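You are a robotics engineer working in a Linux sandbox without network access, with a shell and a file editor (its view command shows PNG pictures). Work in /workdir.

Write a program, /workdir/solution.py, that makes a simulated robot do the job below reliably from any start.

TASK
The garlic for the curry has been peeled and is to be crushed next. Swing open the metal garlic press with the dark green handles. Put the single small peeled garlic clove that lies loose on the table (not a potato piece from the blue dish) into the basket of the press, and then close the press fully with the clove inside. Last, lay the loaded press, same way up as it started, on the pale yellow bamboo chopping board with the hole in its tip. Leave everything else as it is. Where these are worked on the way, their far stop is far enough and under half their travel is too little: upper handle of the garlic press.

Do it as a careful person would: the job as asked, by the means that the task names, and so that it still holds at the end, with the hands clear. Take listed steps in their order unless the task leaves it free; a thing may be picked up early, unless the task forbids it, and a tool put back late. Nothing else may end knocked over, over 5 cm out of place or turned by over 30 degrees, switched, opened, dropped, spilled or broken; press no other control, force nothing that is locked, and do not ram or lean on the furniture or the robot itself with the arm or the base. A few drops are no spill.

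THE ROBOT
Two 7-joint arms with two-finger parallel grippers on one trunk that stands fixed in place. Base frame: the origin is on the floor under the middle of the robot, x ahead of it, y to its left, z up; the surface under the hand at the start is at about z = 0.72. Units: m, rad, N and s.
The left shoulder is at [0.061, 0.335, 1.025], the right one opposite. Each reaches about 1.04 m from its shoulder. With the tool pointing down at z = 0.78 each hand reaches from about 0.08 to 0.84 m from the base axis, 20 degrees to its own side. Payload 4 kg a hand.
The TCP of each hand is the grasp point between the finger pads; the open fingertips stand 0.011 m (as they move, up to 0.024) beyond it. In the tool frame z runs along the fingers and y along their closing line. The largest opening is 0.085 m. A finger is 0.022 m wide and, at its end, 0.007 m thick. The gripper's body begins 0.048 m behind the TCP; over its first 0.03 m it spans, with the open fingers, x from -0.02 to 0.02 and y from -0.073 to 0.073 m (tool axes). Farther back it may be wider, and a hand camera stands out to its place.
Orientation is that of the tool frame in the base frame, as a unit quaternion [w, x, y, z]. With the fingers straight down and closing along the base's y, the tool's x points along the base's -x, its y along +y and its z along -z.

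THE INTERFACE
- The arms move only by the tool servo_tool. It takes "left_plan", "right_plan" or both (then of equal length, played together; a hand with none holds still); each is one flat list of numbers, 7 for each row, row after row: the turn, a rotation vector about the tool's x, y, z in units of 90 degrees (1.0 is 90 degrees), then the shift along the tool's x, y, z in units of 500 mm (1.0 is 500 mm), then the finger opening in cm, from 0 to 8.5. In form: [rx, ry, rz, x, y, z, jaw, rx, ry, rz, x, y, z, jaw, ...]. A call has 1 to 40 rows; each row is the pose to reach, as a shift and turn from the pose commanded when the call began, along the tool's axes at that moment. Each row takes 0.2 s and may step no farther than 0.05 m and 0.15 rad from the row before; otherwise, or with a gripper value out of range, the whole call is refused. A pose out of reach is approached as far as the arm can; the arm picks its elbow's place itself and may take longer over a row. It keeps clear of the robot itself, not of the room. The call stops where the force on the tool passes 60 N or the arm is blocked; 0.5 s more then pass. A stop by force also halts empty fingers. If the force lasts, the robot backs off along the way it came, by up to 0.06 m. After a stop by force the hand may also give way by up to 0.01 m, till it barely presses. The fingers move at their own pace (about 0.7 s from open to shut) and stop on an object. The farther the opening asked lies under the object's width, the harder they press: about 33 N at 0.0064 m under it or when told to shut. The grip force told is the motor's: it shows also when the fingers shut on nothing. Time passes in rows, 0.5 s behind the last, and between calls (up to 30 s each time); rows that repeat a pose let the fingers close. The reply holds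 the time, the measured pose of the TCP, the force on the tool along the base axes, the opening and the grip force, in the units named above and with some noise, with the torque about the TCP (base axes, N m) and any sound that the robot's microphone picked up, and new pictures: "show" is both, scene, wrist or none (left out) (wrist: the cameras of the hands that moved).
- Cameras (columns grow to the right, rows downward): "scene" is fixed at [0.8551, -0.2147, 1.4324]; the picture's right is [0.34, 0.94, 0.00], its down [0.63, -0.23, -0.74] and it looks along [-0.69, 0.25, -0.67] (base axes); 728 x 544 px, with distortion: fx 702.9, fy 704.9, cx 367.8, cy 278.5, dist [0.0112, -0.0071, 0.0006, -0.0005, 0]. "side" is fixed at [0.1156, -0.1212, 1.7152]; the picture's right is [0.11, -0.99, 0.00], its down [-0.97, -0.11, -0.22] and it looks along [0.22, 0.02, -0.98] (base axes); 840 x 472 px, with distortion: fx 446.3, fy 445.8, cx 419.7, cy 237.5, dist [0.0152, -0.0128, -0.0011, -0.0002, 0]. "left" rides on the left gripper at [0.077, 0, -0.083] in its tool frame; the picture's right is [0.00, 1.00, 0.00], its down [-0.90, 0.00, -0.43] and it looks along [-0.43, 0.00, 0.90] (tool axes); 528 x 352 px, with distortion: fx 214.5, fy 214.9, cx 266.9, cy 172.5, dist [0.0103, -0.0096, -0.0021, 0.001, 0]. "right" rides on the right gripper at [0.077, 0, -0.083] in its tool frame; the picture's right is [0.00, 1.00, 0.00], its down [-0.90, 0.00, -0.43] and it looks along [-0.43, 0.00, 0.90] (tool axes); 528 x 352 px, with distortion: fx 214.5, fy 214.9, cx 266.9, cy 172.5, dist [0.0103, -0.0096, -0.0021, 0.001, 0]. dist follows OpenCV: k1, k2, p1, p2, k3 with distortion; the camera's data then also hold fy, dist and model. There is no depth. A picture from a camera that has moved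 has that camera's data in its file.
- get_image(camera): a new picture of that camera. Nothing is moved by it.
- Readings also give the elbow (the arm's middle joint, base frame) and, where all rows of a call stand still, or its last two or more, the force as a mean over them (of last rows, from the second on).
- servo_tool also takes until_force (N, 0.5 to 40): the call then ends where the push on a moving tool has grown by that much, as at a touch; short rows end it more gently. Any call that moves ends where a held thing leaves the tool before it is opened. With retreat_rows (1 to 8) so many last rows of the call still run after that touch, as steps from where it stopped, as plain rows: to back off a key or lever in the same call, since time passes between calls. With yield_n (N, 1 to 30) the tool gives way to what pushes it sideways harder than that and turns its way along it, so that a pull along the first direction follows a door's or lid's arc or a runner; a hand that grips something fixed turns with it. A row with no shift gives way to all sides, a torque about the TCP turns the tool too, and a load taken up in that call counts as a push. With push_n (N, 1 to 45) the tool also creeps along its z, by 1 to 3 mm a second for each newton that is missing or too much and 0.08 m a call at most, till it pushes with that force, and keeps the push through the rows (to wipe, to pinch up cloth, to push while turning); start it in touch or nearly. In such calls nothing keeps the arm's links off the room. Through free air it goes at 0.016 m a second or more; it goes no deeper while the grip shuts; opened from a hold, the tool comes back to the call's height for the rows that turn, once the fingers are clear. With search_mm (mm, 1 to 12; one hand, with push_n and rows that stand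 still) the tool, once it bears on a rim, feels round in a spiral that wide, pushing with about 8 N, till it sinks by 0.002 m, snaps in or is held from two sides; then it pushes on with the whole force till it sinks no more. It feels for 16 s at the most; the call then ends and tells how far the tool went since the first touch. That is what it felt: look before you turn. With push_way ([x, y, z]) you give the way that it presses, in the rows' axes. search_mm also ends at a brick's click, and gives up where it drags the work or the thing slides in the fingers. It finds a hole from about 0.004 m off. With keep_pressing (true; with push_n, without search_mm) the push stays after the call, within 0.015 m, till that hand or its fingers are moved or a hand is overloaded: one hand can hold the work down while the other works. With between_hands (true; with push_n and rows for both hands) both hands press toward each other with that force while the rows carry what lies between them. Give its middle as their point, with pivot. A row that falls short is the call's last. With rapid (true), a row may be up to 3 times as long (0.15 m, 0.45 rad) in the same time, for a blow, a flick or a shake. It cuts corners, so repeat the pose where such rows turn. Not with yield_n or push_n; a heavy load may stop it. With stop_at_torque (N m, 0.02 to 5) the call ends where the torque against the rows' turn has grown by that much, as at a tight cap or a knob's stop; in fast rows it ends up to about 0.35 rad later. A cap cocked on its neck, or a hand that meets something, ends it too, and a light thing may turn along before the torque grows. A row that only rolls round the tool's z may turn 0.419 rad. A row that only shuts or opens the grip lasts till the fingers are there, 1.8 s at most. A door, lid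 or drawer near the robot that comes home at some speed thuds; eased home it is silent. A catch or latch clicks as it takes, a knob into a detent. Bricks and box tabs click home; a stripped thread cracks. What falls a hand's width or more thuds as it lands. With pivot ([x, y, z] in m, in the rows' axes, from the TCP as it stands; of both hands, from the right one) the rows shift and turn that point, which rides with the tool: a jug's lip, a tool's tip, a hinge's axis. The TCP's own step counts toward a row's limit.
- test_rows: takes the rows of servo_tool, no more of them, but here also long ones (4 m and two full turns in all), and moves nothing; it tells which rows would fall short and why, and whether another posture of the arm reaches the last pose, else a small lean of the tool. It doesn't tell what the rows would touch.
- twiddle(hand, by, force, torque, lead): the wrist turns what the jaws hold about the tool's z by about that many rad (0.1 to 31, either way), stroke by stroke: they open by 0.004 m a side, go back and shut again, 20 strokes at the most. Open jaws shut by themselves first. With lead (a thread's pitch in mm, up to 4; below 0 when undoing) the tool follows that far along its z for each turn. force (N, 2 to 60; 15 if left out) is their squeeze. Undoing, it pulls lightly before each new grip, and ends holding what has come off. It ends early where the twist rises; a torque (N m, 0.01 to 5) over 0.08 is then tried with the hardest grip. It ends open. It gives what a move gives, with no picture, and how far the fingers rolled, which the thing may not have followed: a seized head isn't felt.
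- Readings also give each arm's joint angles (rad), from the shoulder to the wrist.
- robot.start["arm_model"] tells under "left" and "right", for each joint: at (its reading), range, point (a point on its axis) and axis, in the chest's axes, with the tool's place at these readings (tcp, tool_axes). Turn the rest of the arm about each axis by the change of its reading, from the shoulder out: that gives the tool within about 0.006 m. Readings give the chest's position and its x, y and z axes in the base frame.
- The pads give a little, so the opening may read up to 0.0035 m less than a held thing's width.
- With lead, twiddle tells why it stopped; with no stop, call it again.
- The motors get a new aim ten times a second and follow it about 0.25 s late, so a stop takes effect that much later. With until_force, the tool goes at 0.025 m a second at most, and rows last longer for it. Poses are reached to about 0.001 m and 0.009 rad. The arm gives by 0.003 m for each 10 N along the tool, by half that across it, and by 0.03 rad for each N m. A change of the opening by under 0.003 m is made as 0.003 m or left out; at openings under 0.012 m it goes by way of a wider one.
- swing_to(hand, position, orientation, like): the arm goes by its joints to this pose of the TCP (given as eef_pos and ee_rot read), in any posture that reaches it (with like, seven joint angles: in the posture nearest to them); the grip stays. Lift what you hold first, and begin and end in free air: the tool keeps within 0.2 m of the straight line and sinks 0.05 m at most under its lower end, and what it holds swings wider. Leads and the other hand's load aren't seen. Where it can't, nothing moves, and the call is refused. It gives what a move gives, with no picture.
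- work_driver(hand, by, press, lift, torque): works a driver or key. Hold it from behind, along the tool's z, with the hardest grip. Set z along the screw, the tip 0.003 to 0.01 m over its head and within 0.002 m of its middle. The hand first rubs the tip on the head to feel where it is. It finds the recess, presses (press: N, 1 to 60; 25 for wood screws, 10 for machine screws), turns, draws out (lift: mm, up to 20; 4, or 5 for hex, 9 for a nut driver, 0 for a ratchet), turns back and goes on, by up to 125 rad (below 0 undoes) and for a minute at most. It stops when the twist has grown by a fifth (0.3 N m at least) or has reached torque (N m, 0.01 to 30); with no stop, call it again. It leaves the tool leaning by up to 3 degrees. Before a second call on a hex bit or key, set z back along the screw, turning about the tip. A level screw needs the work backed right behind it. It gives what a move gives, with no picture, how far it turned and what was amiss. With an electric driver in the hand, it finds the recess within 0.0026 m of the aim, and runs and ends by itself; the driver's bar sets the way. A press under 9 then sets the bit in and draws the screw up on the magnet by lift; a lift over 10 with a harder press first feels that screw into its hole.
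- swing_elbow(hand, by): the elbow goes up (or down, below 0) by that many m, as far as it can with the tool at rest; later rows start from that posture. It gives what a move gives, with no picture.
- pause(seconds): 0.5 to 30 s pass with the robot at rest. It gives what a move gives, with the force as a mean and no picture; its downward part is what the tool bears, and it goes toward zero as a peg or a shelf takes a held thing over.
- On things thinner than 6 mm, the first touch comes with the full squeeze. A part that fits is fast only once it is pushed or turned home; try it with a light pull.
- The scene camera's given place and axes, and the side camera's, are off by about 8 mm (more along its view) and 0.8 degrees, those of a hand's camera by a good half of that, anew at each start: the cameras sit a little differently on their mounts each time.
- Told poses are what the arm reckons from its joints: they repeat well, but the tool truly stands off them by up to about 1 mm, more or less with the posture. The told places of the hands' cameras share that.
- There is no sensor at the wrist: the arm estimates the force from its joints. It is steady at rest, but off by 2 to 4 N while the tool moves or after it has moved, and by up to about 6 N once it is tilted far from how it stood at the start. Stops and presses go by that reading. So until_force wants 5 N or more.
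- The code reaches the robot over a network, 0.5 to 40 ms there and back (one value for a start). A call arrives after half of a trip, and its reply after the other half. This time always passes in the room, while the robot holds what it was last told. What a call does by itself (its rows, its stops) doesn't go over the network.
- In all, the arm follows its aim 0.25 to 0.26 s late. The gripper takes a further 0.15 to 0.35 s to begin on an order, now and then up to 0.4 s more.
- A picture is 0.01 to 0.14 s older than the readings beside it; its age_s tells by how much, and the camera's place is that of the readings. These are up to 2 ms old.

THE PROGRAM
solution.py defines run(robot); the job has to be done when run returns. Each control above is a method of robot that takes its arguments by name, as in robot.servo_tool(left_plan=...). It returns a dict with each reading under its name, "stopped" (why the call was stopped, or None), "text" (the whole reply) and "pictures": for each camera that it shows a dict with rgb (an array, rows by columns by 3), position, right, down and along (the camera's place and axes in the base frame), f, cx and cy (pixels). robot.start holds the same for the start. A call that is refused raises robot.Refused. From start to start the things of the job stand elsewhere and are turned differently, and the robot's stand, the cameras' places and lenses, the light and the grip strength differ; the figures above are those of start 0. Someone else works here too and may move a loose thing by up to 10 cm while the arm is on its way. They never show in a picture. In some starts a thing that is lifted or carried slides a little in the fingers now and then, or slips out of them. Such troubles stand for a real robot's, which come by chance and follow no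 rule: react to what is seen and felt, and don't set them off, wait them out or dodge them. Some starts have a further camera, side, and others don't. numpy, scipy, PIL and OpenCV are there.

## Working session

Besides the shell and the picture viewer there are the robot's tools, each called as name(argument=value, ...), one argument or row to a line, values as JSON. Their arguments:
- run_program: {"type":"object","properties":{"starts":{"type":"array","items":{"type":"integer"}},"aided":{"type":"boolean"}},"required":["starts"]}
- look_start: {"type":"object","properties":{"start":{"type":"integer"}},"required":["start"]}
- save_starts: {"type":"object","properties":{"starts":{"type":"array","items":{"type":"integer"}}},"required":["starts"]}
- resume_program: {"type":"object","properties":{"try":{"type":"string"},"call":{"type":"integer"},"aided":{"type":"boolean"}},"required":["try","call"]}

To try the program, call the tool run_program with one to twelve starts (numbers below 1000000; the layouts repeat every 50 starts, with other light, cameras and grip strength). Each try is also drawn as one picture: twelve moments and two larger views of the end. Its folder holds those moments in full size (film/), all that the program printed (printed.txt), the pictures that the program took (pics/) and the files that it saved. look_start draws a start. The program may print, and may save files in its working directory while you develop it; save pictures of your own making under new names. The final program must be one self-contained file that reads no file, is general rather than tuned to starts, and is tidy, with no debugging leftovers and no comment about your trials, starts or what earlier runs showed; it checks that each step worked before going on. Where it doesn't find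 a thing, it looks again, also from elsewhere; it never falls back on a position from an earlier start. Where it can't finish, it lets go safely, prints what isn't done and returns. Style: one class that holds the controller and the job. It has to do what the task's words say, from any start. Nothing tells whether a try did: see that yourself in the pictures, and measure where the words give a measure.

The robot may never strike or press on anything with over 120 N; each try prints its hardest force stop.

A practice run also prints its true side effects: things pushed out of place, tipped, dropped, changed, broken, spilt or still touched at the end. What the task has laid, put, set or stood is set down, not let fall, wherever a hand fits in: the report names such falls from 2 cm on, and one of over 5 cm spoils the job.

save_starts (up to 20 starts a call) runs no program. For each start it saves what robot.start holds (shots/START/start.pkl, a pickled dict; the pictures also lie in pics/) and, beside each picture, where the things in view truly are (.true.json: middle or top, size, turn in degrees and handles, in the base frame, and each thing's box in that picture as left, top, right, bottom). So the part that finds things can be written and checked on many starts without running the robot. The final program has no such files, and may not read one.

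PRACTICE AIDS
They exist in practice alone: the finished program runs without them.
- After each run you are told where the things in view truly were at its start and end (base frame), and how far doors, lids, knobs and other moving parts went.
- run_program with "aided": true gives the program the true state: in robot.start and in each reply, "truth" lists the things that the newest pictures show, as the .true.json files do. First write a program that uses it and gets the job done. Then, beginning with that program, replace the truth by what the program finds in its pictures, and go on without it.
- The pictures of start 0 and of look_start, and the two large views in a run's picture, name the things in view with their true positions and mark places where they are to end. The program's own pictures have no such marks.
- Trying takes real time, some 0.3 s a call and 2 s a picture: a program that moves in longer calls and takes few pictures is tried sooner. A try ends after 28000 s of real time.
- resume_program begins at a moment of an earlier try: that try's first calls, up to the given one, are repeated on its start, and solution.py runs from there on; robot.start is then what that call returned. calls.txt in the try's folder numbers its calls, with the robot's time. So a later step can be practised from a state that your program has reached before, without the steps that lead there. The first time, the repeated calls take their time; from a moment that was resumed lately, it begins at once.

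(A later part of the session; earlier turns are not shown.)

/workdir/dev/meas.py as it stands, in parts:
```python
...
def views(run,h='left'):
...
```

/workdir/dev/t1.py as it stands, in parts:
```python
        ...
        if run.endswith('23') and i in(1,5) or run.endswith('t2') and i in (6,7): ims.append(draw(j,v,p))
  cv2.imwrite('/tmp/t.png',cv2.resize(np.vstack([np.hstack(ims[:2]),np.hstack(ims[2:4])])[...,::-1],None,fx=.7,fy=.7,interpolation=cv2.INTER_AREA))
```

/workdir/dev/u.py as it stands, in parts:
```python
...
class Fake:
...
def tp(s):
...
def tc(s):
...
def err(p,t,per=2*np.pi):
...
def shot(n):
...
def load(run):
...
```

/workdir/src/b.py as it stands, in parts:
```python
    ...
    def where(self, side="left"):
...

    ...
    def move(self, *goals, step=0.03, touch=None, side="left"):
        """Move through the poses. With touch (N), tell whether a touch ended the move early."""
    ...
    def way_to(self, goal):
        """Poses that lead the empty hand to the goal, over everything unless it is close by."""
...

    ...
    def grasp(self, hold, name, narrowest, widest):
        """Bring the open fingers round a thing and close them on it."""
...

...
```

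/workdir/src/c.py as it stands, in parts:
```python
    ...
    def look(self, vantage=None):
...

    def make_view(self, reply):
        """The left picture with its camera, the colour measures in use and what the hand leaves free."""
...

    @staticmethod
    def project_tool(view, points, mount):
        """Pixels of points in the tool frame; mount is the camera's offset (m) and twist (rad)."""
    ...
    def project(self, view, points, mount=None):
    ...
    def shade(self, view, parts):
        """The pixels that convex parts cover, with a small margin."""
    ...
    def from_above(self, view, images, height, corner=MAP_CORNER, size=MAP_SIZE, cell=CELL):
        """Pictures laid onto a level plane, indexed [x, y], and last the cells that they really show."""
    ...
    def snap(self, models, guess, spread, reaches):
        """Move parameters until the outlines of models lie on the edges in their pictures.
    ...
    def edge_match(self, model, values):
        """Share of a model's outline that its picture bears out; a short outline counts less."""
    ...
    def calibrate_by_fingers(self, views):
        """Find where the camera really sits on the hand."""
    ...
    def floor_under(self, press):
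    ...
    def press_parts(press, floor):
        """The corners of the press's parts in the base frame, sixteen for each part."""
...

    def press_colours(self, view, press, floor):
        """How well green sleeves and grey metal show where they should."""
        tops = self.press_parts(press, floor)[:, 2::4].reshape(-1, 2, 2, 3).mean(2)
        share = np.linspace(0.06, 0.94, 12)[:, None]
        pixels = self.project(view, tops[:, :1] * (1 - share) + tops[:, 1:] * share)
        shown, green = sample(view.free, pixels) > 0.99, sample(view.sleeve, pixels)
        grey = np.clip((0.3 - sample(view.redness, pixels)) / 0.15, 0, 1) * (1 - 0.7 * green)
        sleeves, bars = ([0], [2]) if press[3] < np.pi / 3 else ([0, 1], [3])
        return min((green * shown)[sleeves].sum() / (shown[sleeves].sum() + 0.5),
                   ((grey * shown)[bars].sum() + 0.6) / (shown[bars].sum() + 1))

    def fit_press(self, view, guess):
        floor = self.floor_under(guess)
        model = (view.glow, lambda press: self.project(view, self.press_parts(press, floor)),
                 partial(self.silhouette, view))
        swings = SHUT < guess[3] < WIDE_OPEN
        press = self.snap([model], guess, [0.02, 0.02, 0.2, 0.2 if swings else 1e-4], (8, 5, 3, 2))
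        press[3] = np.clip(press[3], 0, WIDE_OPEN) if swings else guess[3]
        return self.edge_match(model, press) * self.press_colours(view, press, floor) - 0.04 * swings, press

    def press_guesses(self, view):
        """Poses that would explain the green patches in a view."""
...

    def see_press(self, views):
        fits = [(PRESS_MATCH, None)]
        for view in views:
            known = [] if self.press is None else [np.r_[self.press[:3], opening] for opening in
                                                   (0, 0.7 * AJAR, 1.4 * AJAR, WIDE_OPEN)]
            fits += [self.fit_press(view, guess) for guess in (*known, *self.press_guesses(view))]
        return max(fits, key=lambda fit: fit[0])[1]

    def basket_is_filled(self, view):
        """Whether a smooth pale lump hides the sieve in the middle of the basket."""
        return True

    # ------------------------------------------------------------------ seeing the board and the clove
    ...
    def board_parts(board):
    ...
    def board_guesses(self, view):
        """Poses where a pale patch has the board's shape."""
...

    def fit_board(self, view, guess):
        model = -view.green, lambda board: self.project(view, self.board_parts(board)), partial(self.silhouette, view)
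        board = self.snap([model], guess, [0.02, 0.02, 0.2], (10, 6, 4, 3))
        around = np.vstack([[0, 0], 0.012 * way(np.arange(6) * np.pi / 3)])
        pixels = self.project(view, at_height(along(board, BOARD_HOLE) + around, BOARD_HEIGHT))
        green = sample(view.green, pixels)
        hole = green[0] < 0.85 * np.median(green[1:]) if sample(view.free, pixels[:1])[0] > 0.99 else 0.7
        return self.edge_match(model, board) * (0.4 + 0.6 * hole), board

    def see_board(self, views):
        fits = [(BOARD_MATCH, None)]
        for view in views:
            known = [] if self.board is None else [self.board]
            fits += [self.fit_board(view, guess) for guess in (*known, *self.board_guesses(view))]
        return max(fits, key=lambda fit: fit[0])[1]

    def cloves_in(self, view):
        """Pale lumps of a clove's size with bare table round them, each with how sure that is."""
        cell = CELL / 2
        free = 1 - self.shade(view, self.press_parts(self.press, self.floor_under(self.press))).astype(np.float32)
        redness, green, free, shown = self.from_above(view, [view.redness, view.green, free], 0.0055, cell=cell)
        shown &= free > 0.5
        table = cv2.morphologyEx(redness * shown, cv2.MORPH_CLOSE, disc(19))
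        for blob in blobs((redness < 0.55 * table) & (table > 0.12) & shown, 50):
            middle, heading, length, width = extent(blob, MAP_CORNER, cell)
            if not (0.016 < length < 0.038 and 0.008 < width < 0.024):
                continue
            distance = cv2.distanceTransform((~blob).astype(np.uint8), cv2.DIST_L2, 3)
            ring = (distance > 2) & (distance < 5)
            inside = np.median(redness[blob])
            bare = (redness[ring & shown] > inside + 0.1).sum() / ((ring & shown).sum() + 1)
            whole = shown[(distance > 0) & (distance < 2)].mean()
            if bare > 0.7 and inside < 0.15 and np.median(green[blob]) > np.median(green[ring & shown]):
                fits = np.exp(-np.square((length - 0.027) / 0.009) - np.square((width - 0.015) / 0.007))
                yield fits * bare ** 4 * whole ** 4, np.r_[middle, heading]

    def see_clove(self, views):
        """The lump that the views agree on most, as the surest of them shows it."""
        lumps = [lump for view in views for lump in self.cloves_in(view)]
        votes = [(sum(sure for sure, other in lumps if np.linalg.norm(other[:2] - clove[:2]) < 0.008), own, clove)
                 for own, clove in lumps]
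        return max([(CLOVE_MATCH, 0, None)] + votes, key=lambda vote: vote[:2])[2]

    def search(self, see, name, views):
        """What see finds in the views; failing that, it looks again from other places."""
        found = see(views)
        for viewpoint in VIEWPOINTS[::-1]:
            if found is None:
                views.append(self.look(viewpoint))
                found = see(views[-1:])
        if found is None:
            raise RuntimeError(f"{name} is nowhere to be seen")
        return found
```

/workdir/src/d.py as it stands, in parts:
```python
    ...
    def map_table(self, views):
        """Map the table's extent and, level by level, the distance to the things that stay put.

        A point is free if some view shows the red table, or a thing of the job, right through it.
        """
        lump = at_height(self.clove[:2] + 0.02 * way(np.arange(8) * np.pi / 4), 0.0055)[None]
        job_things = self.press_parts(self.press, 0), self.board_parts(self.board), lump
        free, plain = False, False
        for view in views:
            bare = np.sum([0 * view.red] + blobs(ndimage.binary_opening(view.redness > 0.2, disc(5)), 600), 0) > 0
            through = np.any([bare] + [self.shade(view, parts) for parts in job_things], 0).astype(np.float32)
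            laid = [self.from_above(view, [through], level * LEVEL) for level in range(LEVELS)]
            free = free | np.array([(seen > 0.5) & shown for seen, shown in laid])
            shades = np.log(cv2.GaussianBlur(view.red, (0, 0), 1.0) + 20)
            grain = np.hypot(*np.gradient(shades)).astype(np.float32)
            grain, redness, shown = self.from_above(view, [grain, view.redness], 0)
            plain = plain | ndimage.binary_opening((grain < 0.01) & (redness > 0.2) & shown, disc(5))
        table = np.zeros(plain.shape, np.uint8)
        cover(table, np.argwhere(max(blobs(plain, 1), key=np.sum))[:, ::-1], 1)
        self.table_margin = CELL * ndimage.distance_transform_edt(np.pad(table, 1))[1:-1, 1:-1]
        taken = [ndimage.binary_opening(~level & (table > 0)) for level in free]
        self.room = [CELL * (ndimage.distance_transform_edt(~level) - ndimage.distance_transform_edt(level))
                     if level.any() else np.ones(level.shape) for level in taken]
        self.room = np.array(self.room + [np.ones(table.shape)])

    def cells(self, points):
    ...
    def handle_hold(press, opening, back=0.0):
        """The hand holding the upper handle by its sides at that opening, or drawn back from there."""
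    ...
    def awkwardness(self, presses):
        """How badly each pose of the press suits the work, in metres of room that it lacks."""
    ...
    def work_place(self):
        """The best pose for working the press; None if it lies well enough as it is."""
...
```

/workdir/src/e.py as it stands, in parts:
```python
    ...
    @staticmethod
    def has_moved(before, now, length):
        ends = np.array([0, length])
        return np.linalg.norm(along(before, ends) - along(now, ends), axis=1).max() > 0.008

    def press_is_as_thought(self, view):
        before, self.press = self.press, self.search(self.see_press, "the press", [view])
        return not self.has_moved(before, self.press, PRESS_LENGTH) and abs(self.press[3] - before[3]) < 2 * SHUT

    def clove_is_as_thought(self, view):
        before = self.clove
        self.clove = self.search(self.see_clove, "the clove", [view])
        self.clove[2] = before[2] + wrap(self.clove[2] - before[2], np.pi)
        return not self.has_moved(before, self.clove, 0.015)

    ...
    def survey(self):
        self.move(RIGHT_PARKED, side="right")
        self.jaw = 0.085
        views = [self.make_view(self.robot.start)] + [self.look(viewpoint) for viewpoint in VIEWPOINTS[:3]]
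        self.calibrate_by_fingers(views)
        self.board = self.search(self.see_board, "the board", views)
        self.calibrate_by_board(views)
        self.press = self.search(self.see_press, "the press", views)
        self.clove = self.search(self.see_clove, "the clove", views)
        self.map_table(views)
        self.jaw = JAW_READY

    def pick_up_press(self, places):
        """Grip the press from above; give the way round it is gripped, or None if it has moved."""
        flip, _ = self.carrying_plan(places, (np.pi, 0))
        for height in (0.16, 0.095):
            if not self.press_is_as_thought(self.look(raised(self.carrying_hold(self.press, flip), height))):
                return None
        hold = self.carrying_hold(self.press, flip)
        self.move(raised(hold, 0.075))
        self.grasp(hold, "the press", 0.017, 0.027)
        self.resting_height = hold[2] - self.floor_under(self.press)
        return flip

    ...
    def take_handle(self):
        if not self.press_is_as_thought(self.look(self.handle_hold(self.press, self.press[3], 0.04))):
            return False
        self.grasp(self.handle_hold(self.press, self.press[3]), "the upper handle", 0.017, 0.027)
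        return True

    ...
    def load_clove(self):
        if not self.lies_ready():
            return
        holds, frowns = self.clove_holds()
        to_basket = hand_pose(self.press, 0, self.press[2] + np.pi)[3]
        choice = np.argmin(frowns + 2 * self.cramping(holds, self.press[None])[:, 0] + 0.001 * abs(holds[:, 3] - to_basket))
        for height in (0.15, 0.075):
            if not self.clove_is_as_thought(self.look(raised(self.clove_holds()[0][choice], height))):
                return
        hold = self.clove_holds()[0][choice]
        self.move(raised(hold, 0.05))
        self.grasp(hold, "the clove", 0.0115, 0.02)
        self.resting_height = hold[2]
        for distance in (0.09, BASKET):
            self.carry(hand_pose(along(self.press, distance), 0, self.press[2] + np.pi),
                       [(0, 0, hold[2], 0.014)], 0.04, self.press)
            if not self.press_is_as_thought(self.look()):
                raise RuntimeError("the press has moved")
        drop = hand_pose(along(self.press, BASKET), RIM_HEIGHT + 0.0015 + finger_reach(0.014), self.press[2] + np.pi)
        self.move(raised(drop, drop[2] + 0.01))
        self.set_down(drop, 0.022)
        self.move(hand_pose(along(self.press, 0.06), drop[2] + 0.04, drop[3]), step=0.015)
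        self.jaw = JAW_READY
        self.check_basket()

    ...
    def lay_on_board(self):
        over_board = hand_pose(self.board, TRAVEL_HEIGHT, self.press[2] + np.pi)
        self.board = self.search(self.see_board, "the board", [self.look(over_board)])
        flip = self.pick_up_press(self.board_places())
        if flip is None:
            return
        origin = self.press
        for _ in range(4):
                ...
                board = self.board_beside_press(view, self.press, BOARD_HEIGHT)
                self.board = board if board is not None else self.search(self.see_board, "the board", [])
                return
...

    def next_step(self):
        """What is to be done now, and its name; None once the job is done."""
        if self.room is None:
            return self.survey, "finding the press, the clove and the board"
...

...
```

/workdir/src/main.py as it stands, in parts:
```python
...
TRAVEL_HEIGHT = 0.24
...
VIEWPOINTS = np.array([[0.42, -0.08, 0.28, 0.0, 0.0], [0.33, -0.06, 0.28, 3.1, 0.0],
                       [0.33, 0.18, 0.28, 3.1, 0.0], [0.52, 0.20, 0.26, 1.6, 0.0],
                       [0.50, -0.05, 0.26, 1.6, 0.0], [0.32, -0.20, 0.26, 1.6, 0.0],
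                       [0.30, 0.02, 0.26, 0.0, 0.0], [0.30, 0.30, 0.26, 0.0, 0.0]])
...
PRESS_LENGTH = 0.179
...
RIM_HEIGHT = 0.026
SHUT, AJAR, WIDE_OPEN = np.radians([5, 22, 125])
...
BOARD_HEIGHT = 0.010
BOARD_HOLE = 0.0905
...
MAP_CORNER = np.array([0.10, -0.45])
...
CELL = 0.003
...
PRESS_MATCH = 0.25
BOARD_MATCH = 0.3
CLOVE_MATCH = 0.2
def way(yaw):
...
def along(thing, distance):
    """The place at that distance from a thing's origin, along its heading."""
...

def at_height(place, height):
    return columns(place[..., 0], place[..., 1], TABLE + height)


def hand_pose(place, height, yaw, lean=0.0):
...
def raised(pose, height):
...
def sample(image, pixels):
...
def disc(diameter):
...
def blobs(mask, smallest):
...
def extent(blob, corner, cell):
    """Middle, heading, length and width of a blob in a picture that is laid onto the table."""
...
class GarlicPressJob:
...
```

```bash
            return self.survey, "finding the press, the clove and the board"
        if not self.loaded and self.press[3] < WIDE_OPEN:
            return self.open_press, "opening the press"
        if not self.loaded:
            return self.load_clove, "putting the clove into the basket"
        if self.press[3] > SHUT:
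            return self.close_press, "closing the press"
        if not self.lies_on_board():
            return self.lay_on_board, "laying the press on the board"
        return None

    def work(self):
        setbacks = 0
        for _ in range(40):
            if self.next_step() is None or setbacks > 10:
                break
            step, name = self.next_step()
            try:
                step()
            except (RuntimeError, self.robot.Refused) as trouble:
                setbacks += 1
                print(f"While {name}: {trouble}.")
                self.let_go()
        self.let_go()
        left = self.next_step()
        print("The loaded press lies shut on the board." if left is None else f"Not done: {left[1]} and what follows it.")


def run(robot):
    GarlicPressJob(robot).work()
E
cat > build.sh <<'E'
cat src/a.py src/b.py src/c.py src/d.py src/e.py > src/main.py
sed -i 's/^LEVELS = 12$/LEVELS = 12\n\n# The least matches at which a thing counts as seen.\nPRESS_MATCH = 0.25\nBOARD_MATCH = 0.3\nCLOVE_MATCH = 0.2/' src/main.py
if [ "$1" = final ]; then cp src/main.py solution.py; else cat src/main.py dev/wrap.py > solution.py; fi
E
cat > dev/wrap.py <<'E'


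import pickle as _pickle, time as _time, traceback as _tb


class _Recorder:
    def __init__(self, robot):
        self._r = robot; self.start = robot.start; self.Refused = robot.Refused; self.log = [dict(robot.start, call="start")]; self.where = ""

    def __getattr__(self, name):
        def call(**kw):
            reply = getattr(self._r, name)(**kw)
            self.log.append(dict(reply, call=name, kw=kw, where=self.where))
            return reply
        return call


def run(robot):
    rec = _Recorder(robot); job = GarlicPressJob(rec); out = open("trace.txt", "w")
    def fmt(x):
        if isinstance(x, np.ndarray) and x.ndim == 1 and len(x) < 6: return str(np.round(x, 4).tolist())
        return str(x) if isinstance(x, (bool, np.bool_, float, int, str, type(None))) else "."
    def trace(name):
        f = getattr(job, name)
        def g(*a, **k):
            if name in STEPS: rec.where = name; print(len(rec.log) - 1, job.reply.get("t"), "==", name, file=out)
            r = f(*a, **k)
            if name not in STEPS:
                print(len(rec.log) - 1, job.reply.get("t"), "  ", name, "->", fmt(r), "w", job.reply["left_gripper_width"], "F", job.reply["left_ft_force"], "hand", fmt(job.where()), job.reply.get("stopped") or "", file=out, flush=True)
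            return r
        setattr(job, name, g)
    STEPS = "survey open_press load_clove close_press lay_on_board let_go".split()
    for n in STEPS + "see_press see_clove see_board work_place grasp carry set_down swing_handle basket_is_filled".split(): trace(n)
    try:
        job.work()
    except Exception:
        print(_tb.format_exc()[-900:])
    print("calls", len(rec.log), "t", job.reply.get("t"), "cpu", round(_time.process_time()))
    _pickle.dump(dict(log=rec.log, mount=job.mount, room=job.room, margin=job.table_margin), open("log.pkl", "wb"))
E
bash build.sh; cat > dev/u.py <<'E'
import sys,pickle,time,glob,json
exec(open('src/main.py').read())
np.set_printoptions(precision=1,suppress=True,linewidth=200)
class Fake:
    def __init__(s,start): s.start=start
def T(s): 
    d={}
    for t in s.get('truth',[]): d.setdefault(t['name'],{}).update(t)
    return d
def tp(s):
    t=T(s)
    if 'upper handle of the garlic press' not in t or 'garlic press' not in t: return None
    H=t['upper handle of the garlic press']; u=np.array(H['handles'][0])-H['pivot']
    yaw=np.arctan2(u[1],u[0]) if H['now']<40 else np.arctan2(-u[1],-u[0]) if H['now']>120 else np.radians(t['garlic press']['yaw'])
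    return np.array([*H['pivot'][:2],yaw,np.radians(H['now'])])
def tc(s):
    c=T(s).get('peeled garlic clove'); return None if not c else np.r_[c['centre'][:2],np.radians(c['yaw'])]
def tb(s):
    c=T(s).get('bamboo chopping board'); return None if not c or 'top' not in c else np.r_[np.array(c['top'][:2])-[.009,.002],np.radians(116)]
def err(p,t,per=2*np.pi):
    if p is None or t is None: return None
    d=p[:2]-t[:2]; return np.array([1e3*d@way(t[2]),1e3*d@way(t[2]+np.pi/2),np.degrees(wrap(p[2]-t[2],per)),*np.degrees(p[3:]-t[3:])])
def shot(n):
    s=pickle.load(open(f'shots/{n}/start.pkl','rb')); s['truth']=[]
    for f in glob.glob(f'shots/{n}/pics/*.true.json'): s['truth']+=json.load(open(f))['things']
    return s
def load(run):
    L=pickle.load(open(f'{run}/log.pkl','rb')); mount=None
    if isinstance(L,dict): L,mount=L['log'],L['mount']
    L=[s for s in L if 'left' in s.get('pictures',{})]
    j=GarlicPressJob(Fake(L[0]))
    if mount is not None: j.mount=mount
    else:
        c=[j.make_view(s) for s in L if s['left_gripper_width']>.084][:4] or [j.make_view(shot(0))]
        j.calibrate_by_fingers(c)
    return j,L,[j.make_view(s) for s in L]
E
cat > /tmp/a.py <<'E'
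exec(open('dev/u.py').read())
for run in sorted(glob.glob('runs/020*')):
    t0=time.time(); j,L,V=load(run); print(run,j.mount*1e3,round(time.time()-t0,1))
    j.board=j.see_board(V[:4]); b=j.board.copy(); j.calibrate_by_board([v for v in V if v.jaw>.084]); print('  ',err(b,tb(L[0])),j.mount*1e3,err(j.board,tb(L[0])))
    for i,(s,v) in enumerate(zip(L,V)):
        t=tp(s); t0=time.time()
        R=sorted([j.fit_press(v,g) for g in j.press_guesses(v)],key=lambda f:-f[0]); t1=time.time()
        good=lambda p:t is not None and abs(err(p,t)).max()<10
        Bs=sorted([j.fit_board(v,g) for g in j.board_guesses(v)],key=lambda f:-f[0]); t2=time.time()
        gb=lambda p:abs(err(p,j.board)).max()<10
        j.press=t if t is not None else np.zeros(4)
        C=sorted(j.cloves_in(v),key=lambda f:-f[0]); c=tc(s); t3=time.time()
        f=lambda R,g:('%.2f/%.2f'%(max([m for m,p in R if g(p)]+[0]),max([m for m,p in R if not g(p)]+[0])))
        print('  ',i,'P',f(R,good),err(R[0][1],t) if R else None,'B',f(Bs,gb),'C',f(C,lambda p:c is not None and np.linalg.norm(p[:2]-c[:2])<.008),err(C[0][1],c,np.pi) if C else None,'%.1f %.1f %.1f'%(t1-t0,t2-t1,t3-t2))
E
python3 /tmp/a.py
```

```text
runs/020_start11 [ 2.8  3.3  2.9  0.2 -1.3 -5.8] 0.5
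   [ 0.9 -3.3  1. ] [ 2.6  2.4  3.2 -8.2 -1.1 -8.9] [ 0.4 -5.3  0.4]
   0 P 0.52/0.29 [-0.2 -0.3 -0.5  0. ] B 0.44/0.21 C 0.70/0.00 [-0.4  2.2 -1.9] 0.1 0.1 0.0
   1 P 0.49/0.42 [-1.8 -5.2  1.3  0. ] B 0.74/0.11 C 0.95/0.00 [-0.2  1.2  1.6] 0.1 0.1 0.0
   2 P 0.61/0.21 [ 0.6 -0.5 -0.1  0. ] B 0.70/0.05 C 0.00/0.44 [205.  271.2 -86.4] 0.1 0.1 0.0
   3 P 0.59/0.14 [-1.3 -1.2 -0.   0. ] B 0.52/0.10 C 0.94/0.32 [-0.3  1.1  1.3] 0.1 0.1 0.1
   4 P 0.55/0.38 [-1.7  2.1 -1.   0. ] B 0.55/0.08 C 0.00/0.00 None 0.1 0.1 0.0
   5 P 0.51/0.30 [-2.1  2.2 -1.   0. ] B 0.00/0.33 C 0.00/0.00 None 0.1 0.1 0.0
   6 P 0.00/0.27 [ 233.4   -0.6 -179.7  125. ] B 0.59/0.29 C 0.86/0.11 [0.5 1.  1.3] 0.2 0.1 0.0
   7 P 0.00/0.00 None B 0.00/0.28 C 0.74/0.00 [1.2 1.  1.3] 0.0 0.1 0.0
runs/020_start15 [-1.4 -0.3  4.7 -0.2  0.4  0.3] 0.5
   [-2.5 -2.1  0.2] [-1.8 -0.7  4.9 -4.4  3.7  0.4] [-1.3 -4.1 -0.1]
   0 P 0.44/0.16 [-3.2 -1.   0.3  0. ] B 0.54/0.11 C 0.82/0.15 [-0.4  0.5  4.4] 0.1 0.1 0.0
   1 P 0.52/0.17 [-1.3 -1.5  0.6  0. ] B 0.79/0.23 C 0.92/0.05 [-0.9 -0.2  2.5] 0.1 0.1 0.1
   2 P 0.00/0.28 [ -2.2 -22.4   7.6   0. ] B 0.74/0.19 C 0.69/0.00 [-0.4  1.3  6.7] 0.1 0.1 0.0
   3 P 0.00/0.33 [  1.    0.5  -1.8 125. ] B 0.65/0.10 C 0.92/0.23 [-2.  -0.2  2.1] 0.1 0.1 0.1
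   4 P 0.53/0.21 [-0.8 -1.9  1.   6.1] B 0.66/0.07 C 0.77/0.00 [-1.  -1.6 -3.1] 0.1 0.1 0.0
   5 P 0.58/0.36 [-0.6  0.8 -0.3  0. ] B 0.00/0.22 C 0.70/0.00 [-1.6 -1.7 -5.3] 0.1 0.1 0.0
   6 P 0.45/0.21 [-0.7  0.1 -0.2  0. ] B 0.00/0.46 C 0.92/0.22 [-2.  -0.3  0.9] 0.1 0.1 0.0
   7 P 0.00/0.17 [  0.5 -14.6   7.5 125. ] B 0.00/0.15 C 0.98/0.34 [-3.7 -0.4 -1.5] 0.1 0.1 0.0
runs/020_start2 [ 0.3 -2.8  4.5 -0.   1.   1. ] 0.5
   [-1.6  1.5  0.3] [  0.3  -4.2   5.  -13.2   1.8   1.6] [-2.1 -2.9 -0.2]
   0 P 0.00/0.00 None B 0.73/0.11 C 0.00/0.15 [ 311.1 -193.    -4.8] 0.0 0.1 0.0
   1 P 0.00/0.24 [265.8   0.4 179.6   0. ] B 0.78/0.09 C 0.00/0.00 None 0.1 0.1 0.0
   2 P 0.57/0.38 [-2.5 -0.5  0.1  0. ] B 0.00/0.21 C 0.47/0.00 [-0.2  1.3  9.5] 0.1 0.1 0.0
   3 P 0.58/0.39 [-1.2 -0.5  0.3  0. ] B 0.60/0.11 C 0.68/0.24 [-1.2  0.5  5. ] 0.1 0.1 0.1
   4 P 0.58/0.20 [ 0.2  1.1 -0.5  0. ] B 0.50/0.14 C 0.20/0.00 [  5.    0.4 -12.8] 0.2 0.1 0.0
   5 P 0.66/0.33 [-0.7  0.6 -0.3  0. ] B 0.00/0.32 C 0.00/0.23 [ -4.  136.7  39.9] 0.1 0.1 0.0
   6 P 0.64/0.37 [-1.6  0.6  0.1  0. ] B 0.55/0.17 C 0.83/0.13 [-1.7 -0.3  1.9] 0.1 0.1 0.0
   7 P 0.00/0.24 [  0.4 -29.2   9.6 125. ] B 0.00/0.17 C 0.91/0.44 [-2.4  0.2  0. ] 0.0 0.1 0.0
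runs/020_start23 [ 3.4 -1.2  3.7  0.  -1.  -4.3] 0.5
   [-1.3 -0.5 -0.1] [  3.5  -2.3   4.  -10.5  -3.5  -7.2] [-3.  -2.7  1.9]
   0 P 0.52/0.24 [ 0.5 -5.2  1.6  0. ] B 0.67/0.13 C 0.76/0.62 [-0.1 -1.4  0.9] 0.1 0.1 0.0
   1 P 0.54/0.39 [-0.3  2.9 -1.6  0. ] B 0.79/0.56 C 0.00/0.00 None 0.1 0.1 0.0
   2 P 0.52/0.13 [-1.1 -3.4  0.9  0. ] B 0.00/0.17 C 0.79/0.00 [-1.6 -1.4 -0.3] 0.1 0.1 0.0
   3 P 0.50/0.32 [-2.5 -4.   0.7  0. ] B 0.65/0.12 C 0.54/0.90 [ 377.8 -515.4   17.1] 0.1 0.1 0.1
   4 P 0.55/0.43 [ 1.   0.9 -0.3  3.5] B 0.63/0.09 C 0.00/0.19 [ 225.3 -318.    80.8] 0.2 0.1 0.0
   5 P 0.56/0.33 [-0.8  0.7 -0.3  0. ] B 0.56/0.09 C 0.00/0.14 [ 224.5 -318.9   79. ] 0.1 0.1 0.0
   6 P 0.00/0.00 None B 0.60/0.09 C 0.87/0.00 [0.1 0.8 0.4] 0.0 0.1 0.0
   7 P 0.00/0.00 None B 0.00/0.07 C 0.85/0.00 [ 0.8  0.1 -0.7] 0.0 0.1 0.0
runs/020_start36 [ 1.3 -5.2 -4.8  0.9  0.   0.4] 0.5
   [-0.6 -2.8  1.6] [ 1.6 -5.7 -4.7 -2.9 -2.5  0.1] [-1.1 -3.4 -0.7]
   0 P 0.57/0.31 [ 0.5 -2.2  0.7  0. ] B 0.60/0.16 C 0.61/0.21 [ 1.6  1.6 13.4] 0.1 0.1 0.0
   1 P 0.56/0.36 [-1.7 -3.3  0.8  0. ] B 0.78/0.11 C 0.97/0.74 [ 0.  -1.7  2.6] 0.1 0.1 0.1
   2 P 0.45/0.26 [ 2.9 -4.7  1.7  0. ] B 0.00/0.14 C 0.67/0.31 [-0.3  0.3  7.5] 0.1 0.1 0.0
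   3 P 0.37/0.27 [-3.3  1.1 -0.9  0. ] B 0.65/0.11 C 0.84/0.67 [-0.8 -0.6  0.7] 0.1 0.1 0.0
   4 P 0.64/0.30 [ 0.1  1.2 -0.5  0. ] B 0.63/0.08 C 0.53/0.00 [0.1 0.7 5.8] 0.1 0.1 0.0
   5 P 0.63/0.32 [-0.1  1.4 -0.4  0. ] B 0.00/0.62 C 0.00/0.00 None 0.1 0.1 0.0
   6 P 0.00/0.00 None B 0.00/0.43 C 0.83/0.14 [-0.9  0.2 -0.4] 0.0 0.1 0.0
   7 P 0.00/0.00 None B 0.00/0.03 C 0.84/0.00 [ 0.3 -0.2  0.5] 0.0 0.1 0.0
runs/020_start8 [ 1.7  3.8 -0.   0.1  0.  -1. ] 0.5
   [0.3 2.1 0.3] [  2.    2.5   0.3 -12.4  -2.7  -0.1] [-1.8 -1.6 -0. ]
   0 P 0.00/0.00 None B 0.69/0.19 C 0.00/0.30 [ 38.6 378.   62.4] 0.0 0.1 0.0
   1 P 0.00/0.00 None B 0.79/0.19 C 0.00/0.14 [111.9 463.8  -1.3] 0.0 0.1 0.0
   2 P 0.64/0.21 [-1.3  4.7 -1.2  0. ] B 0.52/0.08 C 0.47/0.18 [-0.   0.2 10.9] 0.1 0.1 0.0
   3 P 0.56/0.46 [ 0.4 -0.7  0.9  0. ] B 0.53/0.15 C 0.83/0.26 [ 0.4  0.  -0.6] 0.1 0.1 0.0
   4 P 0.59/0.40 [-0.6 -2.2  0.8  0. ] B 0.73/0.07 C 0.77/0.00 [-0.7  1.8  2. ] 0.2 0.1 0.0
   5 P 0.00/0.48 [ 267.     0.6 -179.8    0. ] B 0.50/0.31 C 0.13/0.00 [ 5.1  1.8 67.3] 0.2 0.1 0.0
   6 P 0.00/0.02 [  44.1 -139.6 -110.   125. ] B 0.55/0.08 C 0.79/0.00 [-0.6  0.2 -0.6] 0.1 0.1 0.0
   7 P 0.00/0.04 [ -32.8 -382.9   69.5  125. ] B 0.79/0.11 C 0.00/0.00 None 0.1 0.1 0.0
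```

```bash
cd /workdir; cat > /tmp/a.py <<'E'
exec(open('dev/u.py').read())
ims=[];pos=[]
def sets():
    for run in sorted(glob.glob('runs/020*')): yield (run[-7:],*load(run))
    for n in range(40):
        s=shot(n); j=GarlicPressJob(Fake(s)); v=j.make_view(s); j.calibrate_by_fingers([v]); yield 'shot%d'%n,j,[s],[v]
for name,j,L,V in sets():
    for i,(s,v) in enumerate(zip(L,V)):
        t=tp(s); j.press=t if t is not None else np.zeros(4); c=tc(s); hit=False
        for m,p in j.cloves_in(v):
            ok=c is not None and np.linalg.norm(p[:2]-c[:2])<.01; hit|=ok
            if not ok and m>.25 or ok and m<.45:
                im,sh=j.from_above(v,[v.picture['rgb']],.0055,p[:2]-.05,np.array([.1,.1]),.0007); im=im.copy()
                cv2.putText(im,'%s %d %.2f'%(name[-5:],i,m),(2,12),0,.4,(0,255,0) if ok else (0,255,255),1); ims.append(im)
        if c is not None and not hit and sample(v.free,j.project(v,at_height(c,.005))[None])[0]>.99:
            im,sh=j.from_above(v,[v.picture['rgb']],.0055,c[:2]-.05,np.array([.1,.1]),.0007); im=im.copy()
            cv2.putText(im,'%s %d miss'%(name[-5:],i),(2,12),0,.4,(0,0,255),1); ims.append(im)
print(len(ims))
while len(ims)%9: ims.append(ims[0]*0)
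cv2.imwrite('/tmp/t.png',np.vstack([np.hstack(ims[i:i+9]) for i in range(0,len(ims),9)])[...,::-1])
E
python3 /tmp/a.py
```

```text
54
```

View /tmp/t.png

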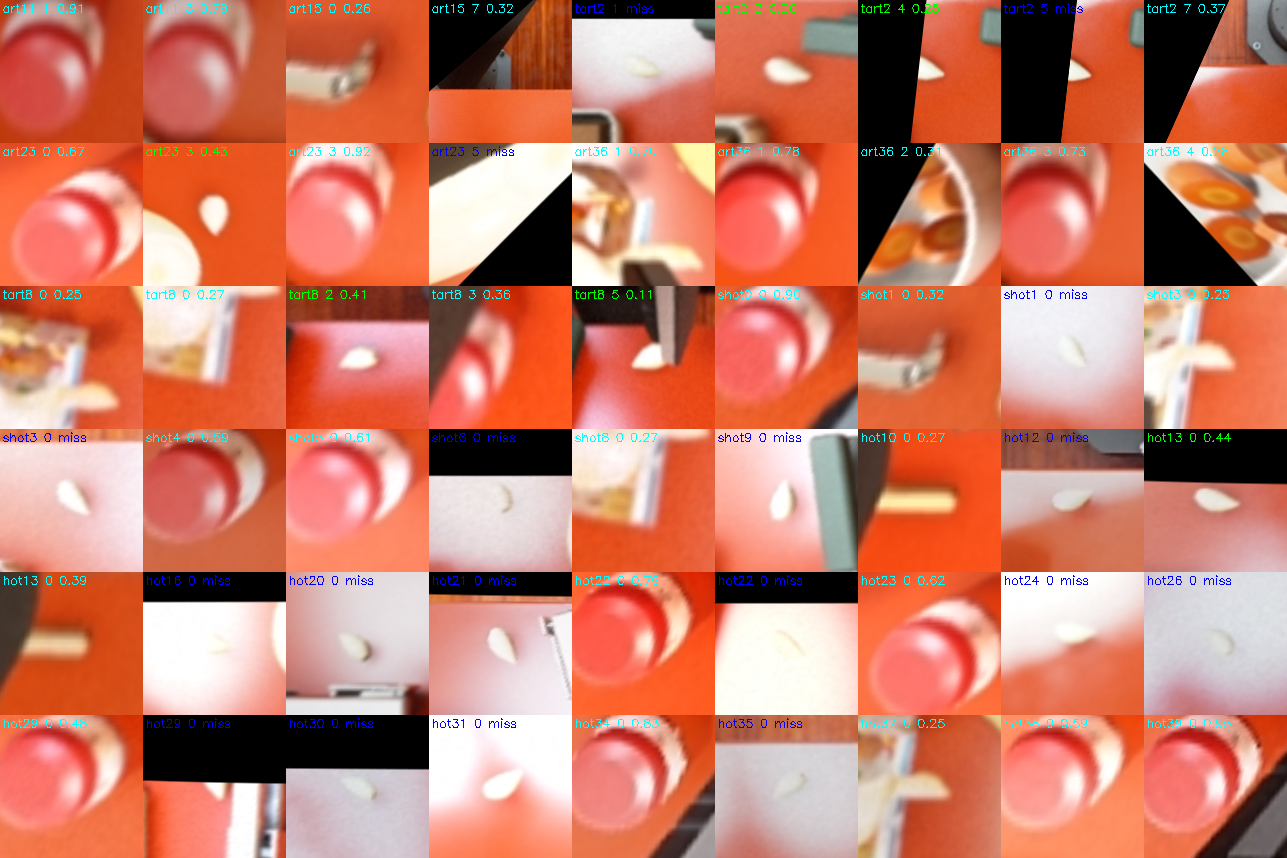

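```bash
cd /workdir; cat > /tmp/p.py <<'E'
import re
def sub(f,a,b):
    s=open(f).read(); assert s.count(a)==1,(f,a,s.count(a)); open(f,'w').write(s.replace(a,b))
def between(f,a,b,new):
    s=open(f).read(); i=s.index(a); k=s.index(b,i) if b else len(s); open(f,'w').write(s[:i]+new+s[k:])
E
cp /tmp/p.py dev/p.py; cat > /tmp/a.py <<'E'
exec(open('dev/p.py').read())
c='src/c.py'
between(c,'    def press_colours','    def fit_press','''    def press_colours(self, view, press, floor):
        """How well green sleeves, a grey bar and the basket's walls show where they should."""
        tops = self.press_parts(press, floor)[:, 2::4].reshape(-1, 2, 2, 3).mean(2)
        share = np.linspace(0.06, 0.94, 12)[:, None]
        pixels = self.project(view, tops[:, :1] * (1 - share) + tops[:, 1:] * share)
        shown, green = sample(view.free, pixels) > 0.99, sample(view.sleeve, pixels)
        grey = np.clip((0.3 - sample(view.redness, pixels)) / 0.15, 0, 1) * (1 - 0.7 * green)
        sleeves, bars = ([0], [2]) if press[3] < np.pi / 3 else ([0, 1], [3])
        across = np.linspace(-0.019, 0.019, 20)[:, None] * way(press[2] + np.pi / 2)
        pixels = self.project(view, at_height(along(press, [[0.015], [0.028], [0.04]]) + across, floor + RIM_HEIGHT))
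        walls = np.clip(abs(np.diff(sample(view.green, pixels))).sum(1) / 100, 0, 1)
        walls_shown = (sample(view.free, pixels) > 0.99).all(1)
        return min((green * shown)[sleeves].sum() / (shown[sleeves].sum() + 0.5),
                   ((grey * shown)[bars].sum() + 0.6) / (shown[bars].sum() + 1),
                   ((walls * walls_shown).sum() + 0.45) / (walls_shown.sum() + 0.5))

''')
between(c,'    def see_press','    def basket_is','''    def see_press(self, views):
        """The pose that fits best; one close to the last known pose is believed more readily."""
        known = [] if self.press is None else [np.r_[self.press[:3], opening] for opening in
                                               (0, 0.7 * AJAR, 1.4 * AJAR, WIDE_OPEN)]
        fits = [(PRESS_MATCH, None)]
        for view in views:
            for guess in (*known, *self.press_guesses(view)):
                match, press = self.fit_press(view, guess)
                fits.append((match + 0.12 * (bool(known) and not has_moved(self.press, press, PRESS_LENGTH)), press))
        return max(fits, key=lambda fit: fit[0])[1]

''')
between(c,'    def fit_board','    def cloves_in','''    def fit_board(self, view, guess):
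        model = -view.green, lambda board: self.project(view, self.board_parts(board)), partial(self.silhouette, view)
        board = self.snap([model], guess, [0.02, 0.02, 0.1], (10, 6, 4, 3))
        return self.edge_match(model, board), board

    def shows_hole(self, view, board):
        around = np.vstack([[0, 0], 0.012 * way(np.arange(6) * np.pi / 3)])
        pixels = self.project(view, at_height(along(board, BOARD_HOLE) + around, BOARD_HEIGHT))
        green = sample(view.green, pixels)
        return sample(view.free, pixels).min() > 0.99 and green[0] < 0.85 * np.median(green[1:])

    def see_board(self, views):
        """Away from its last known place, the board has to show its hole to be believed."""
        known = [] if self.board is None else [self.board]
        fits = [(BOARD_MATCH, None)]
        for view in views:
            for guess in (*known, *self.board_guesses(view)):
                match, board = self.fit_board(view, guess)
                if known and not has_moved(self.board, board, 0.05) or self.shows_hole(view, board):
                    fits.append((match, board))
        return max(fits, key=lambda fit: fit[0])[1]

''')
between(c,'    def cloves_in',None,'''    def cloves_in(self, view):
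        """Sharp pale lumps of a clove's size with bare table round them, each with how sure that is."""
        cell = CELL / 2
        press = self.shade(view, self.press_parts(self.press, self.floor_under(self.press))).astype(np.float32)
        redness, green, press, shown = self.from_above(view, [view.redness, view.green, press], 0.0055, cell=cell)
        shown &= press < 0.5
        table = cv2.morphologyEx(redness * shown, cv2.MORPH_CLOSE, disc(19))
        for blob in blobs((redness < 0.55 * table) & (table > 0.1) & shown, 50):
            middle, heading, length, width = extent(blob, MAP_CORNER, cell)
            if not (0.016 < length < 0.038 and 0.008 < width < 0.024):
                continue
            distance = cv2.distanceTransform((~blob).astype(np.uint8), cv2.DIST_L2, 3)
            ring = (distance > 2) & (distance < 5) & shown
            around, inside = np.median(redness[ring]) if ring.any() else 0, np.median(redness[blob])
            if inside > 0.3 * around or np.median(green[blob]) < np.median(green[ring]):
                continue
            bare = np.mean(redness[ring] > 0.5 * around)
            whole = shown[(distance > 0) & (distance < 2)].mean()
            size = np.exp(-np.square((length - 0.027) / 0.009) - np.square((width - 0.015) / 0.007))
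            if self.table_margin[self.cells(middle)] > 0 and self.room[0][self.cells(middle)] > -0.004:
                yield size * bare ** 4 * whole ** 4, np.r_[middle, heading]

    def see_clove(self, views):
        """A lump counts where the clove was last seen, or where two views agree on it."""
        lumps = [lump for view in views for lump in self.cloves_in(view) if lump[0] > CLOVE_MATCH]
        known = [] if self.clove is None else [(0.5, self.clove)]
        votes = [(0, 0, None)]
        for own, clove in lumps:
            agreeing = [sure for sure, other in lumps + known if np.linalg.norm(other[:2] - clove[:2]) < 0.008]
            if len(agreeing) > 1:
                votes.append((sum(agreeing), own, clove))
        return max(votes, key=lambda vote: vote[:2])[2]

    def search(self, see, name, views, last_seen=None):
        """What see finds in the views; failing that, it looks from nearby and then from all round."""
        nearby = [] if last_seen is None else [
            hand_pose(np.clip(last_seen[:2] + offset, [0.27, -0.22], [0.56, 0.34]), TRAVEL_HEIGHT, yaw)
            for offset, yaw in (([0, 0], self.where()[3]), ([0, 0.08], 1.6), ([0.03, -0.06], 3.1))]
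        found = see(views)
        for viewpoint in (*nearby, *VIEWPOINTS[::-1]):
            if found is None:
                views.append(self.look(viewpoint))
                found = see(views)
        if found is None:
            raise RuntimeError(f"{name} is nowhere to be seen")
        return found

''')
sub('src/a.py','def at_height(','''def has_moved(before, now, length):
    ends = np.array([0, length])
    return np.linalg.norm(along(before, ends) - along(now, ends), axis=1).max() > 0.008


def at_height(''')
d='src/d.py'
sub(d,'''        lump = at_height(self.clove[:2] + 0.02 * way(np.arange(8) * np.pi / 4), 0.0055)[None]
        job_things = self.press_parts(self.press, 0), self.board_parts(self.board), lump
''','''        job_things = self.press_parts(self.press, 0), self.board_parts(self.board)
''')
sub(d,'''taken = [ndimage.binary_opening(~level & (table > 0)) for level in free]''','''taken = [np.any([table > 1] + blobs(ndimage.binary_opening(~level & (table > 0)), 70), 0) for level in free]''')
e='src/e.py'
between(e,'    @staticmethod\n    def has_moved','    def press_is_as','')
s=open(e).read().replace('self.has_moved','has_moved'); open(e,'w').write(s)
sub(e,'"the press", [view])','"the press", [view], self.press)')
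sub(e,'"the clove", [view])','"the clove", [view], self.clove)')
sub(e,'[self.look(over_board)])','[self.look(over_board)], self.board)')
sub(e,'"the board", [])','"the board", [], self.board)')
sub(e,'''        self.clove = self.search(self.see_clove, "the clove", views)
        self.map_table(views)
''','''        self.map_table(views)
        self.clove = self.search(self.see_clove, "the clove", views)
''')
sub(e,'self.move(raised(hold, 0.075))','self.move(*self.way_to(raised(hold, 0.075)))')
sub(e,'self.move(raised(hold, 0.05))','self.move(*self.way_to(raised(hold, 0.05)))')
sub(e,'''        self.grasp(self.handle_hold(self.press, self.press[3]), "the''','''        self.move(*self.way_to(self.handle_hold(self.press, self.press[3], 0.04)))
        self.grasp(self.handle_hold(self.press, self.press[3]), "the''')
sub(e,'if self.room is None:','if self.clove is None:')
E
python3 /tmp/a.py; sed -i 's/PRESS_MATCH = 0.25/PRESS_MATCH = 0.36/; s/BOARD_MATCH = 0.3/BOARD_MATCH = 0.35/' build.sh; bash build.sh; cat > /tmp/a.py <<'E'
exec(open('dev/u.py').read())
ims=[]
for run in sorted(glob.glob('runs/020*')):
    t0=time.time(); j,L,V=load(run); W=V[:4]
    j.board=j.see_board(W); j.press=j.see_press(W); j.map_table(W); j.clove=j.see_clove(W); t1=time.time()
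    j.can_swing=lambda p:True; j.reply=L[0]; w=j.work_place()
    print(run,err(j.press,tp(L[3])),err(j.clove,tc(L[3]),np.pi),None if w is None else (w*[1e3,1e3,57.3,1],j.awkwardness(w[None])*1e3),'%.1f %.1f'%(t1-t0,time.time()-t1))
    h=(j.room<0).sum(0); im=cv2.applyColorMap((h*20).astype(np.uint8),cv2.COLORMAP_VIRIDIS); im[j.table_margin==0]=40
    px=lambda p:tuple(int(a) for a in j.cells(p)[::-1])
    cv2.line(im,px(j.press),px(along(j.press,.18)),(0,0,255),2); cv2.circle(im,px(j.clove),3,(255,255,255),-1); cv2.circle(im,px(j.board),29,(0,255,255),1)
    if w is not None: cv2.line(im,px(w),px(along(w,.18)),(0,255,0),2)
    ims.append(im)
    j.press=None
    print('   ',' '.join('%.2f/%.2f'%(max([m for m,p in R if t is not None and abs(err(p,t)).max()<10]+[0]),max([m for m,p in R if t is None or abs(err(p,t)).max()>=10]+[0])) for R,t in (([j.fit_press(v,g) for g in j.press_guesses(v)],tp(s)) for s,v in zip(L,V))))
cv2.imwrite('/tmp/t.png',cv2.resize(np.vstack([np.hstack(ims[:3]),np.hstack(ims[3:])]),None,fx=1.3,fy=1.3))
E
python3 /tmp/a.py
```

```text
runs/020_start11 [ 0.8  2.6 -0.3  0. ] [-3.1  0.7  1.4] (array([420., 130., 250.,   0.]), array([0.5])) 1.7 0.2
    0.52/0.30 0.49/0.45 0.61/0.21 0.59/0.14 0.55/0.39 0.47/0.32 0.00/0.28 0.00/0.00
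runs/020_start15 [-0.5 -2.5  0.6  0. ] [-2.  -0.2  2.8] (array([370., 110., 250.,   0.]), array([0.5])) 1.9 0.2
    0.40/0.17 0.50/0.16 0.00/0.28 0.00/0.33 0.52/0.21 0.59/0.35 0.46/0.21 0.00/0.18Traceback (most recent call last):
  File "/tmp/a.py", line 6, in <module>
    j.can_swing=lambda p:True; j.reply=L[0]; w=j.work_place()
                                               ~~~~~~~~~~~~^^
  File "<string>", line 748, in work_place
  File "<string>", line 729, in awkwardness
  File "<string>", line 707, in clove_holds
TypeError: 'NoneType' object is not subscriptable
```

View /tmp/t.png

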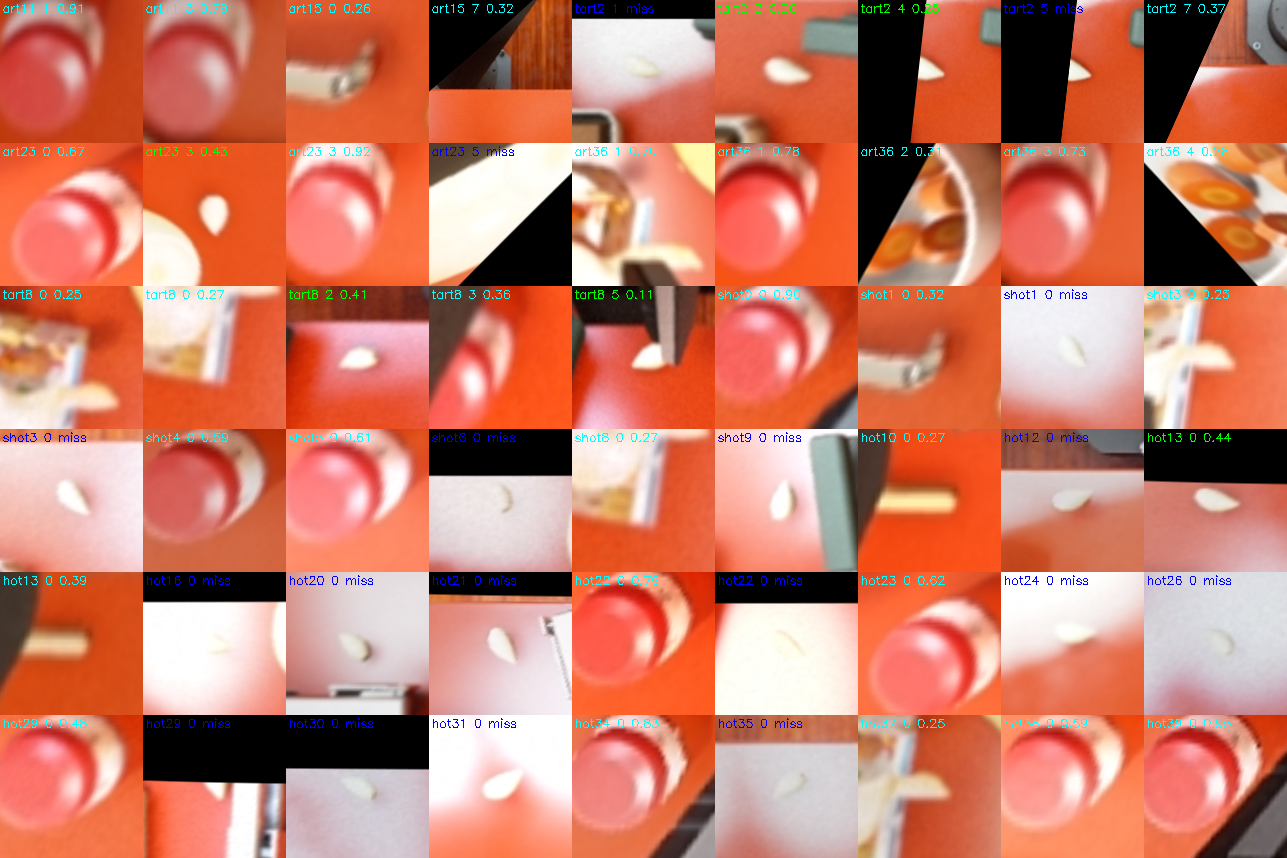

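```bash
cd /workdir; sed -i 's/^    j.can_swing=lambda p:True;/    if j.clove is None: print("NO CLOVE",[[(round(m,2),p*1e3) for m,p in j.cloves_in(v)] for v in W],tc(L[3])*1e3); j.clove=tc(L[3])\n    j.can_swing=lambda p:True;/; s#/tmp/t.png#/tmp/m.png#' /tmp/a.py; cp /tmp/a.py dev/t4.py; python3 /tmp/a.py
```

```text
runs/020_start11 [ 0.8  2.6 -0.3  0. ] [-3.1  0.7  1.4] (array([420., 130., 250.,   0.]), array([0.5])) 1.6 0.2
    0.52/0.30 0.49/0.45 0.61/0.21 0.59/0.14 0.55/0.39 0.47/0.32 0.00/0.28 0.00/0.00
runs/020_start15 [-0.5 -2.5  0.6  0. ] [-2.  -0.2  2.8] (array([370., 110., 250.,   0.]), array([0.5])) 1.8 0.2
    0.40/0.17 0.50/0.16 0.00/0.28 0.00/0.33 0.52/0.21 0.59/0.35 0.46/0.21 0.00/0.18
NO CLOVE [[(np.float64(0.19), array([ 624.6,   24.4, 1262.1]))], [], [], []] [ 327.  -182.  1151.9]
runs/020_start2 [-0.7 -4.   0.4  0. ] [0. 0. 0.] (array([400., 120., 245.,   0.]), array([8.])) 1.7 0.4
    0.00/0.00 0.00/0.32 0.55/0.24 0.57/0.39 0.57/0.21 0.63/0.40 0.62/0.34 0.00/0.24
runs/020_start23 [-5.1  2.9 -1.5  0. ] [-3.8 -0.2  0.5] (array([400., 160., 240.,   0.]), array([5.1])) 1.7 0.2
    0.50/0.26 0.52/0.40 0.49/0.14 0.46/0.32 0.54/0.18 0.56/0.32 0.00/0.00 0.00/0.00
runs/020_start36 [-0.1 -1.2  0.8  0. ] [-0.8 -0.8  2.9] (array([390., 160., 245.,   0.]), array([0.8])) 1.8 0.2
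    0.57/0.31 0.56/0.36 0.45/0.27 0.37/0.29 0.65/0.25 0.62/0.33 0.00/0.00 0.00/0.00
runs/020_start8 [ 2.   4.1 -0.6  0. ] [-0.9 -2.8 11.6] (array([360., 250., 245.,   0.]), array([11.9])) 1.5 0.2
    0.00/0.00 0.00/0.00 0.65/0.22 0.57/0.44 0.60/0.24 0.00/0.45 0.00/0.02 0.00/0.05
```

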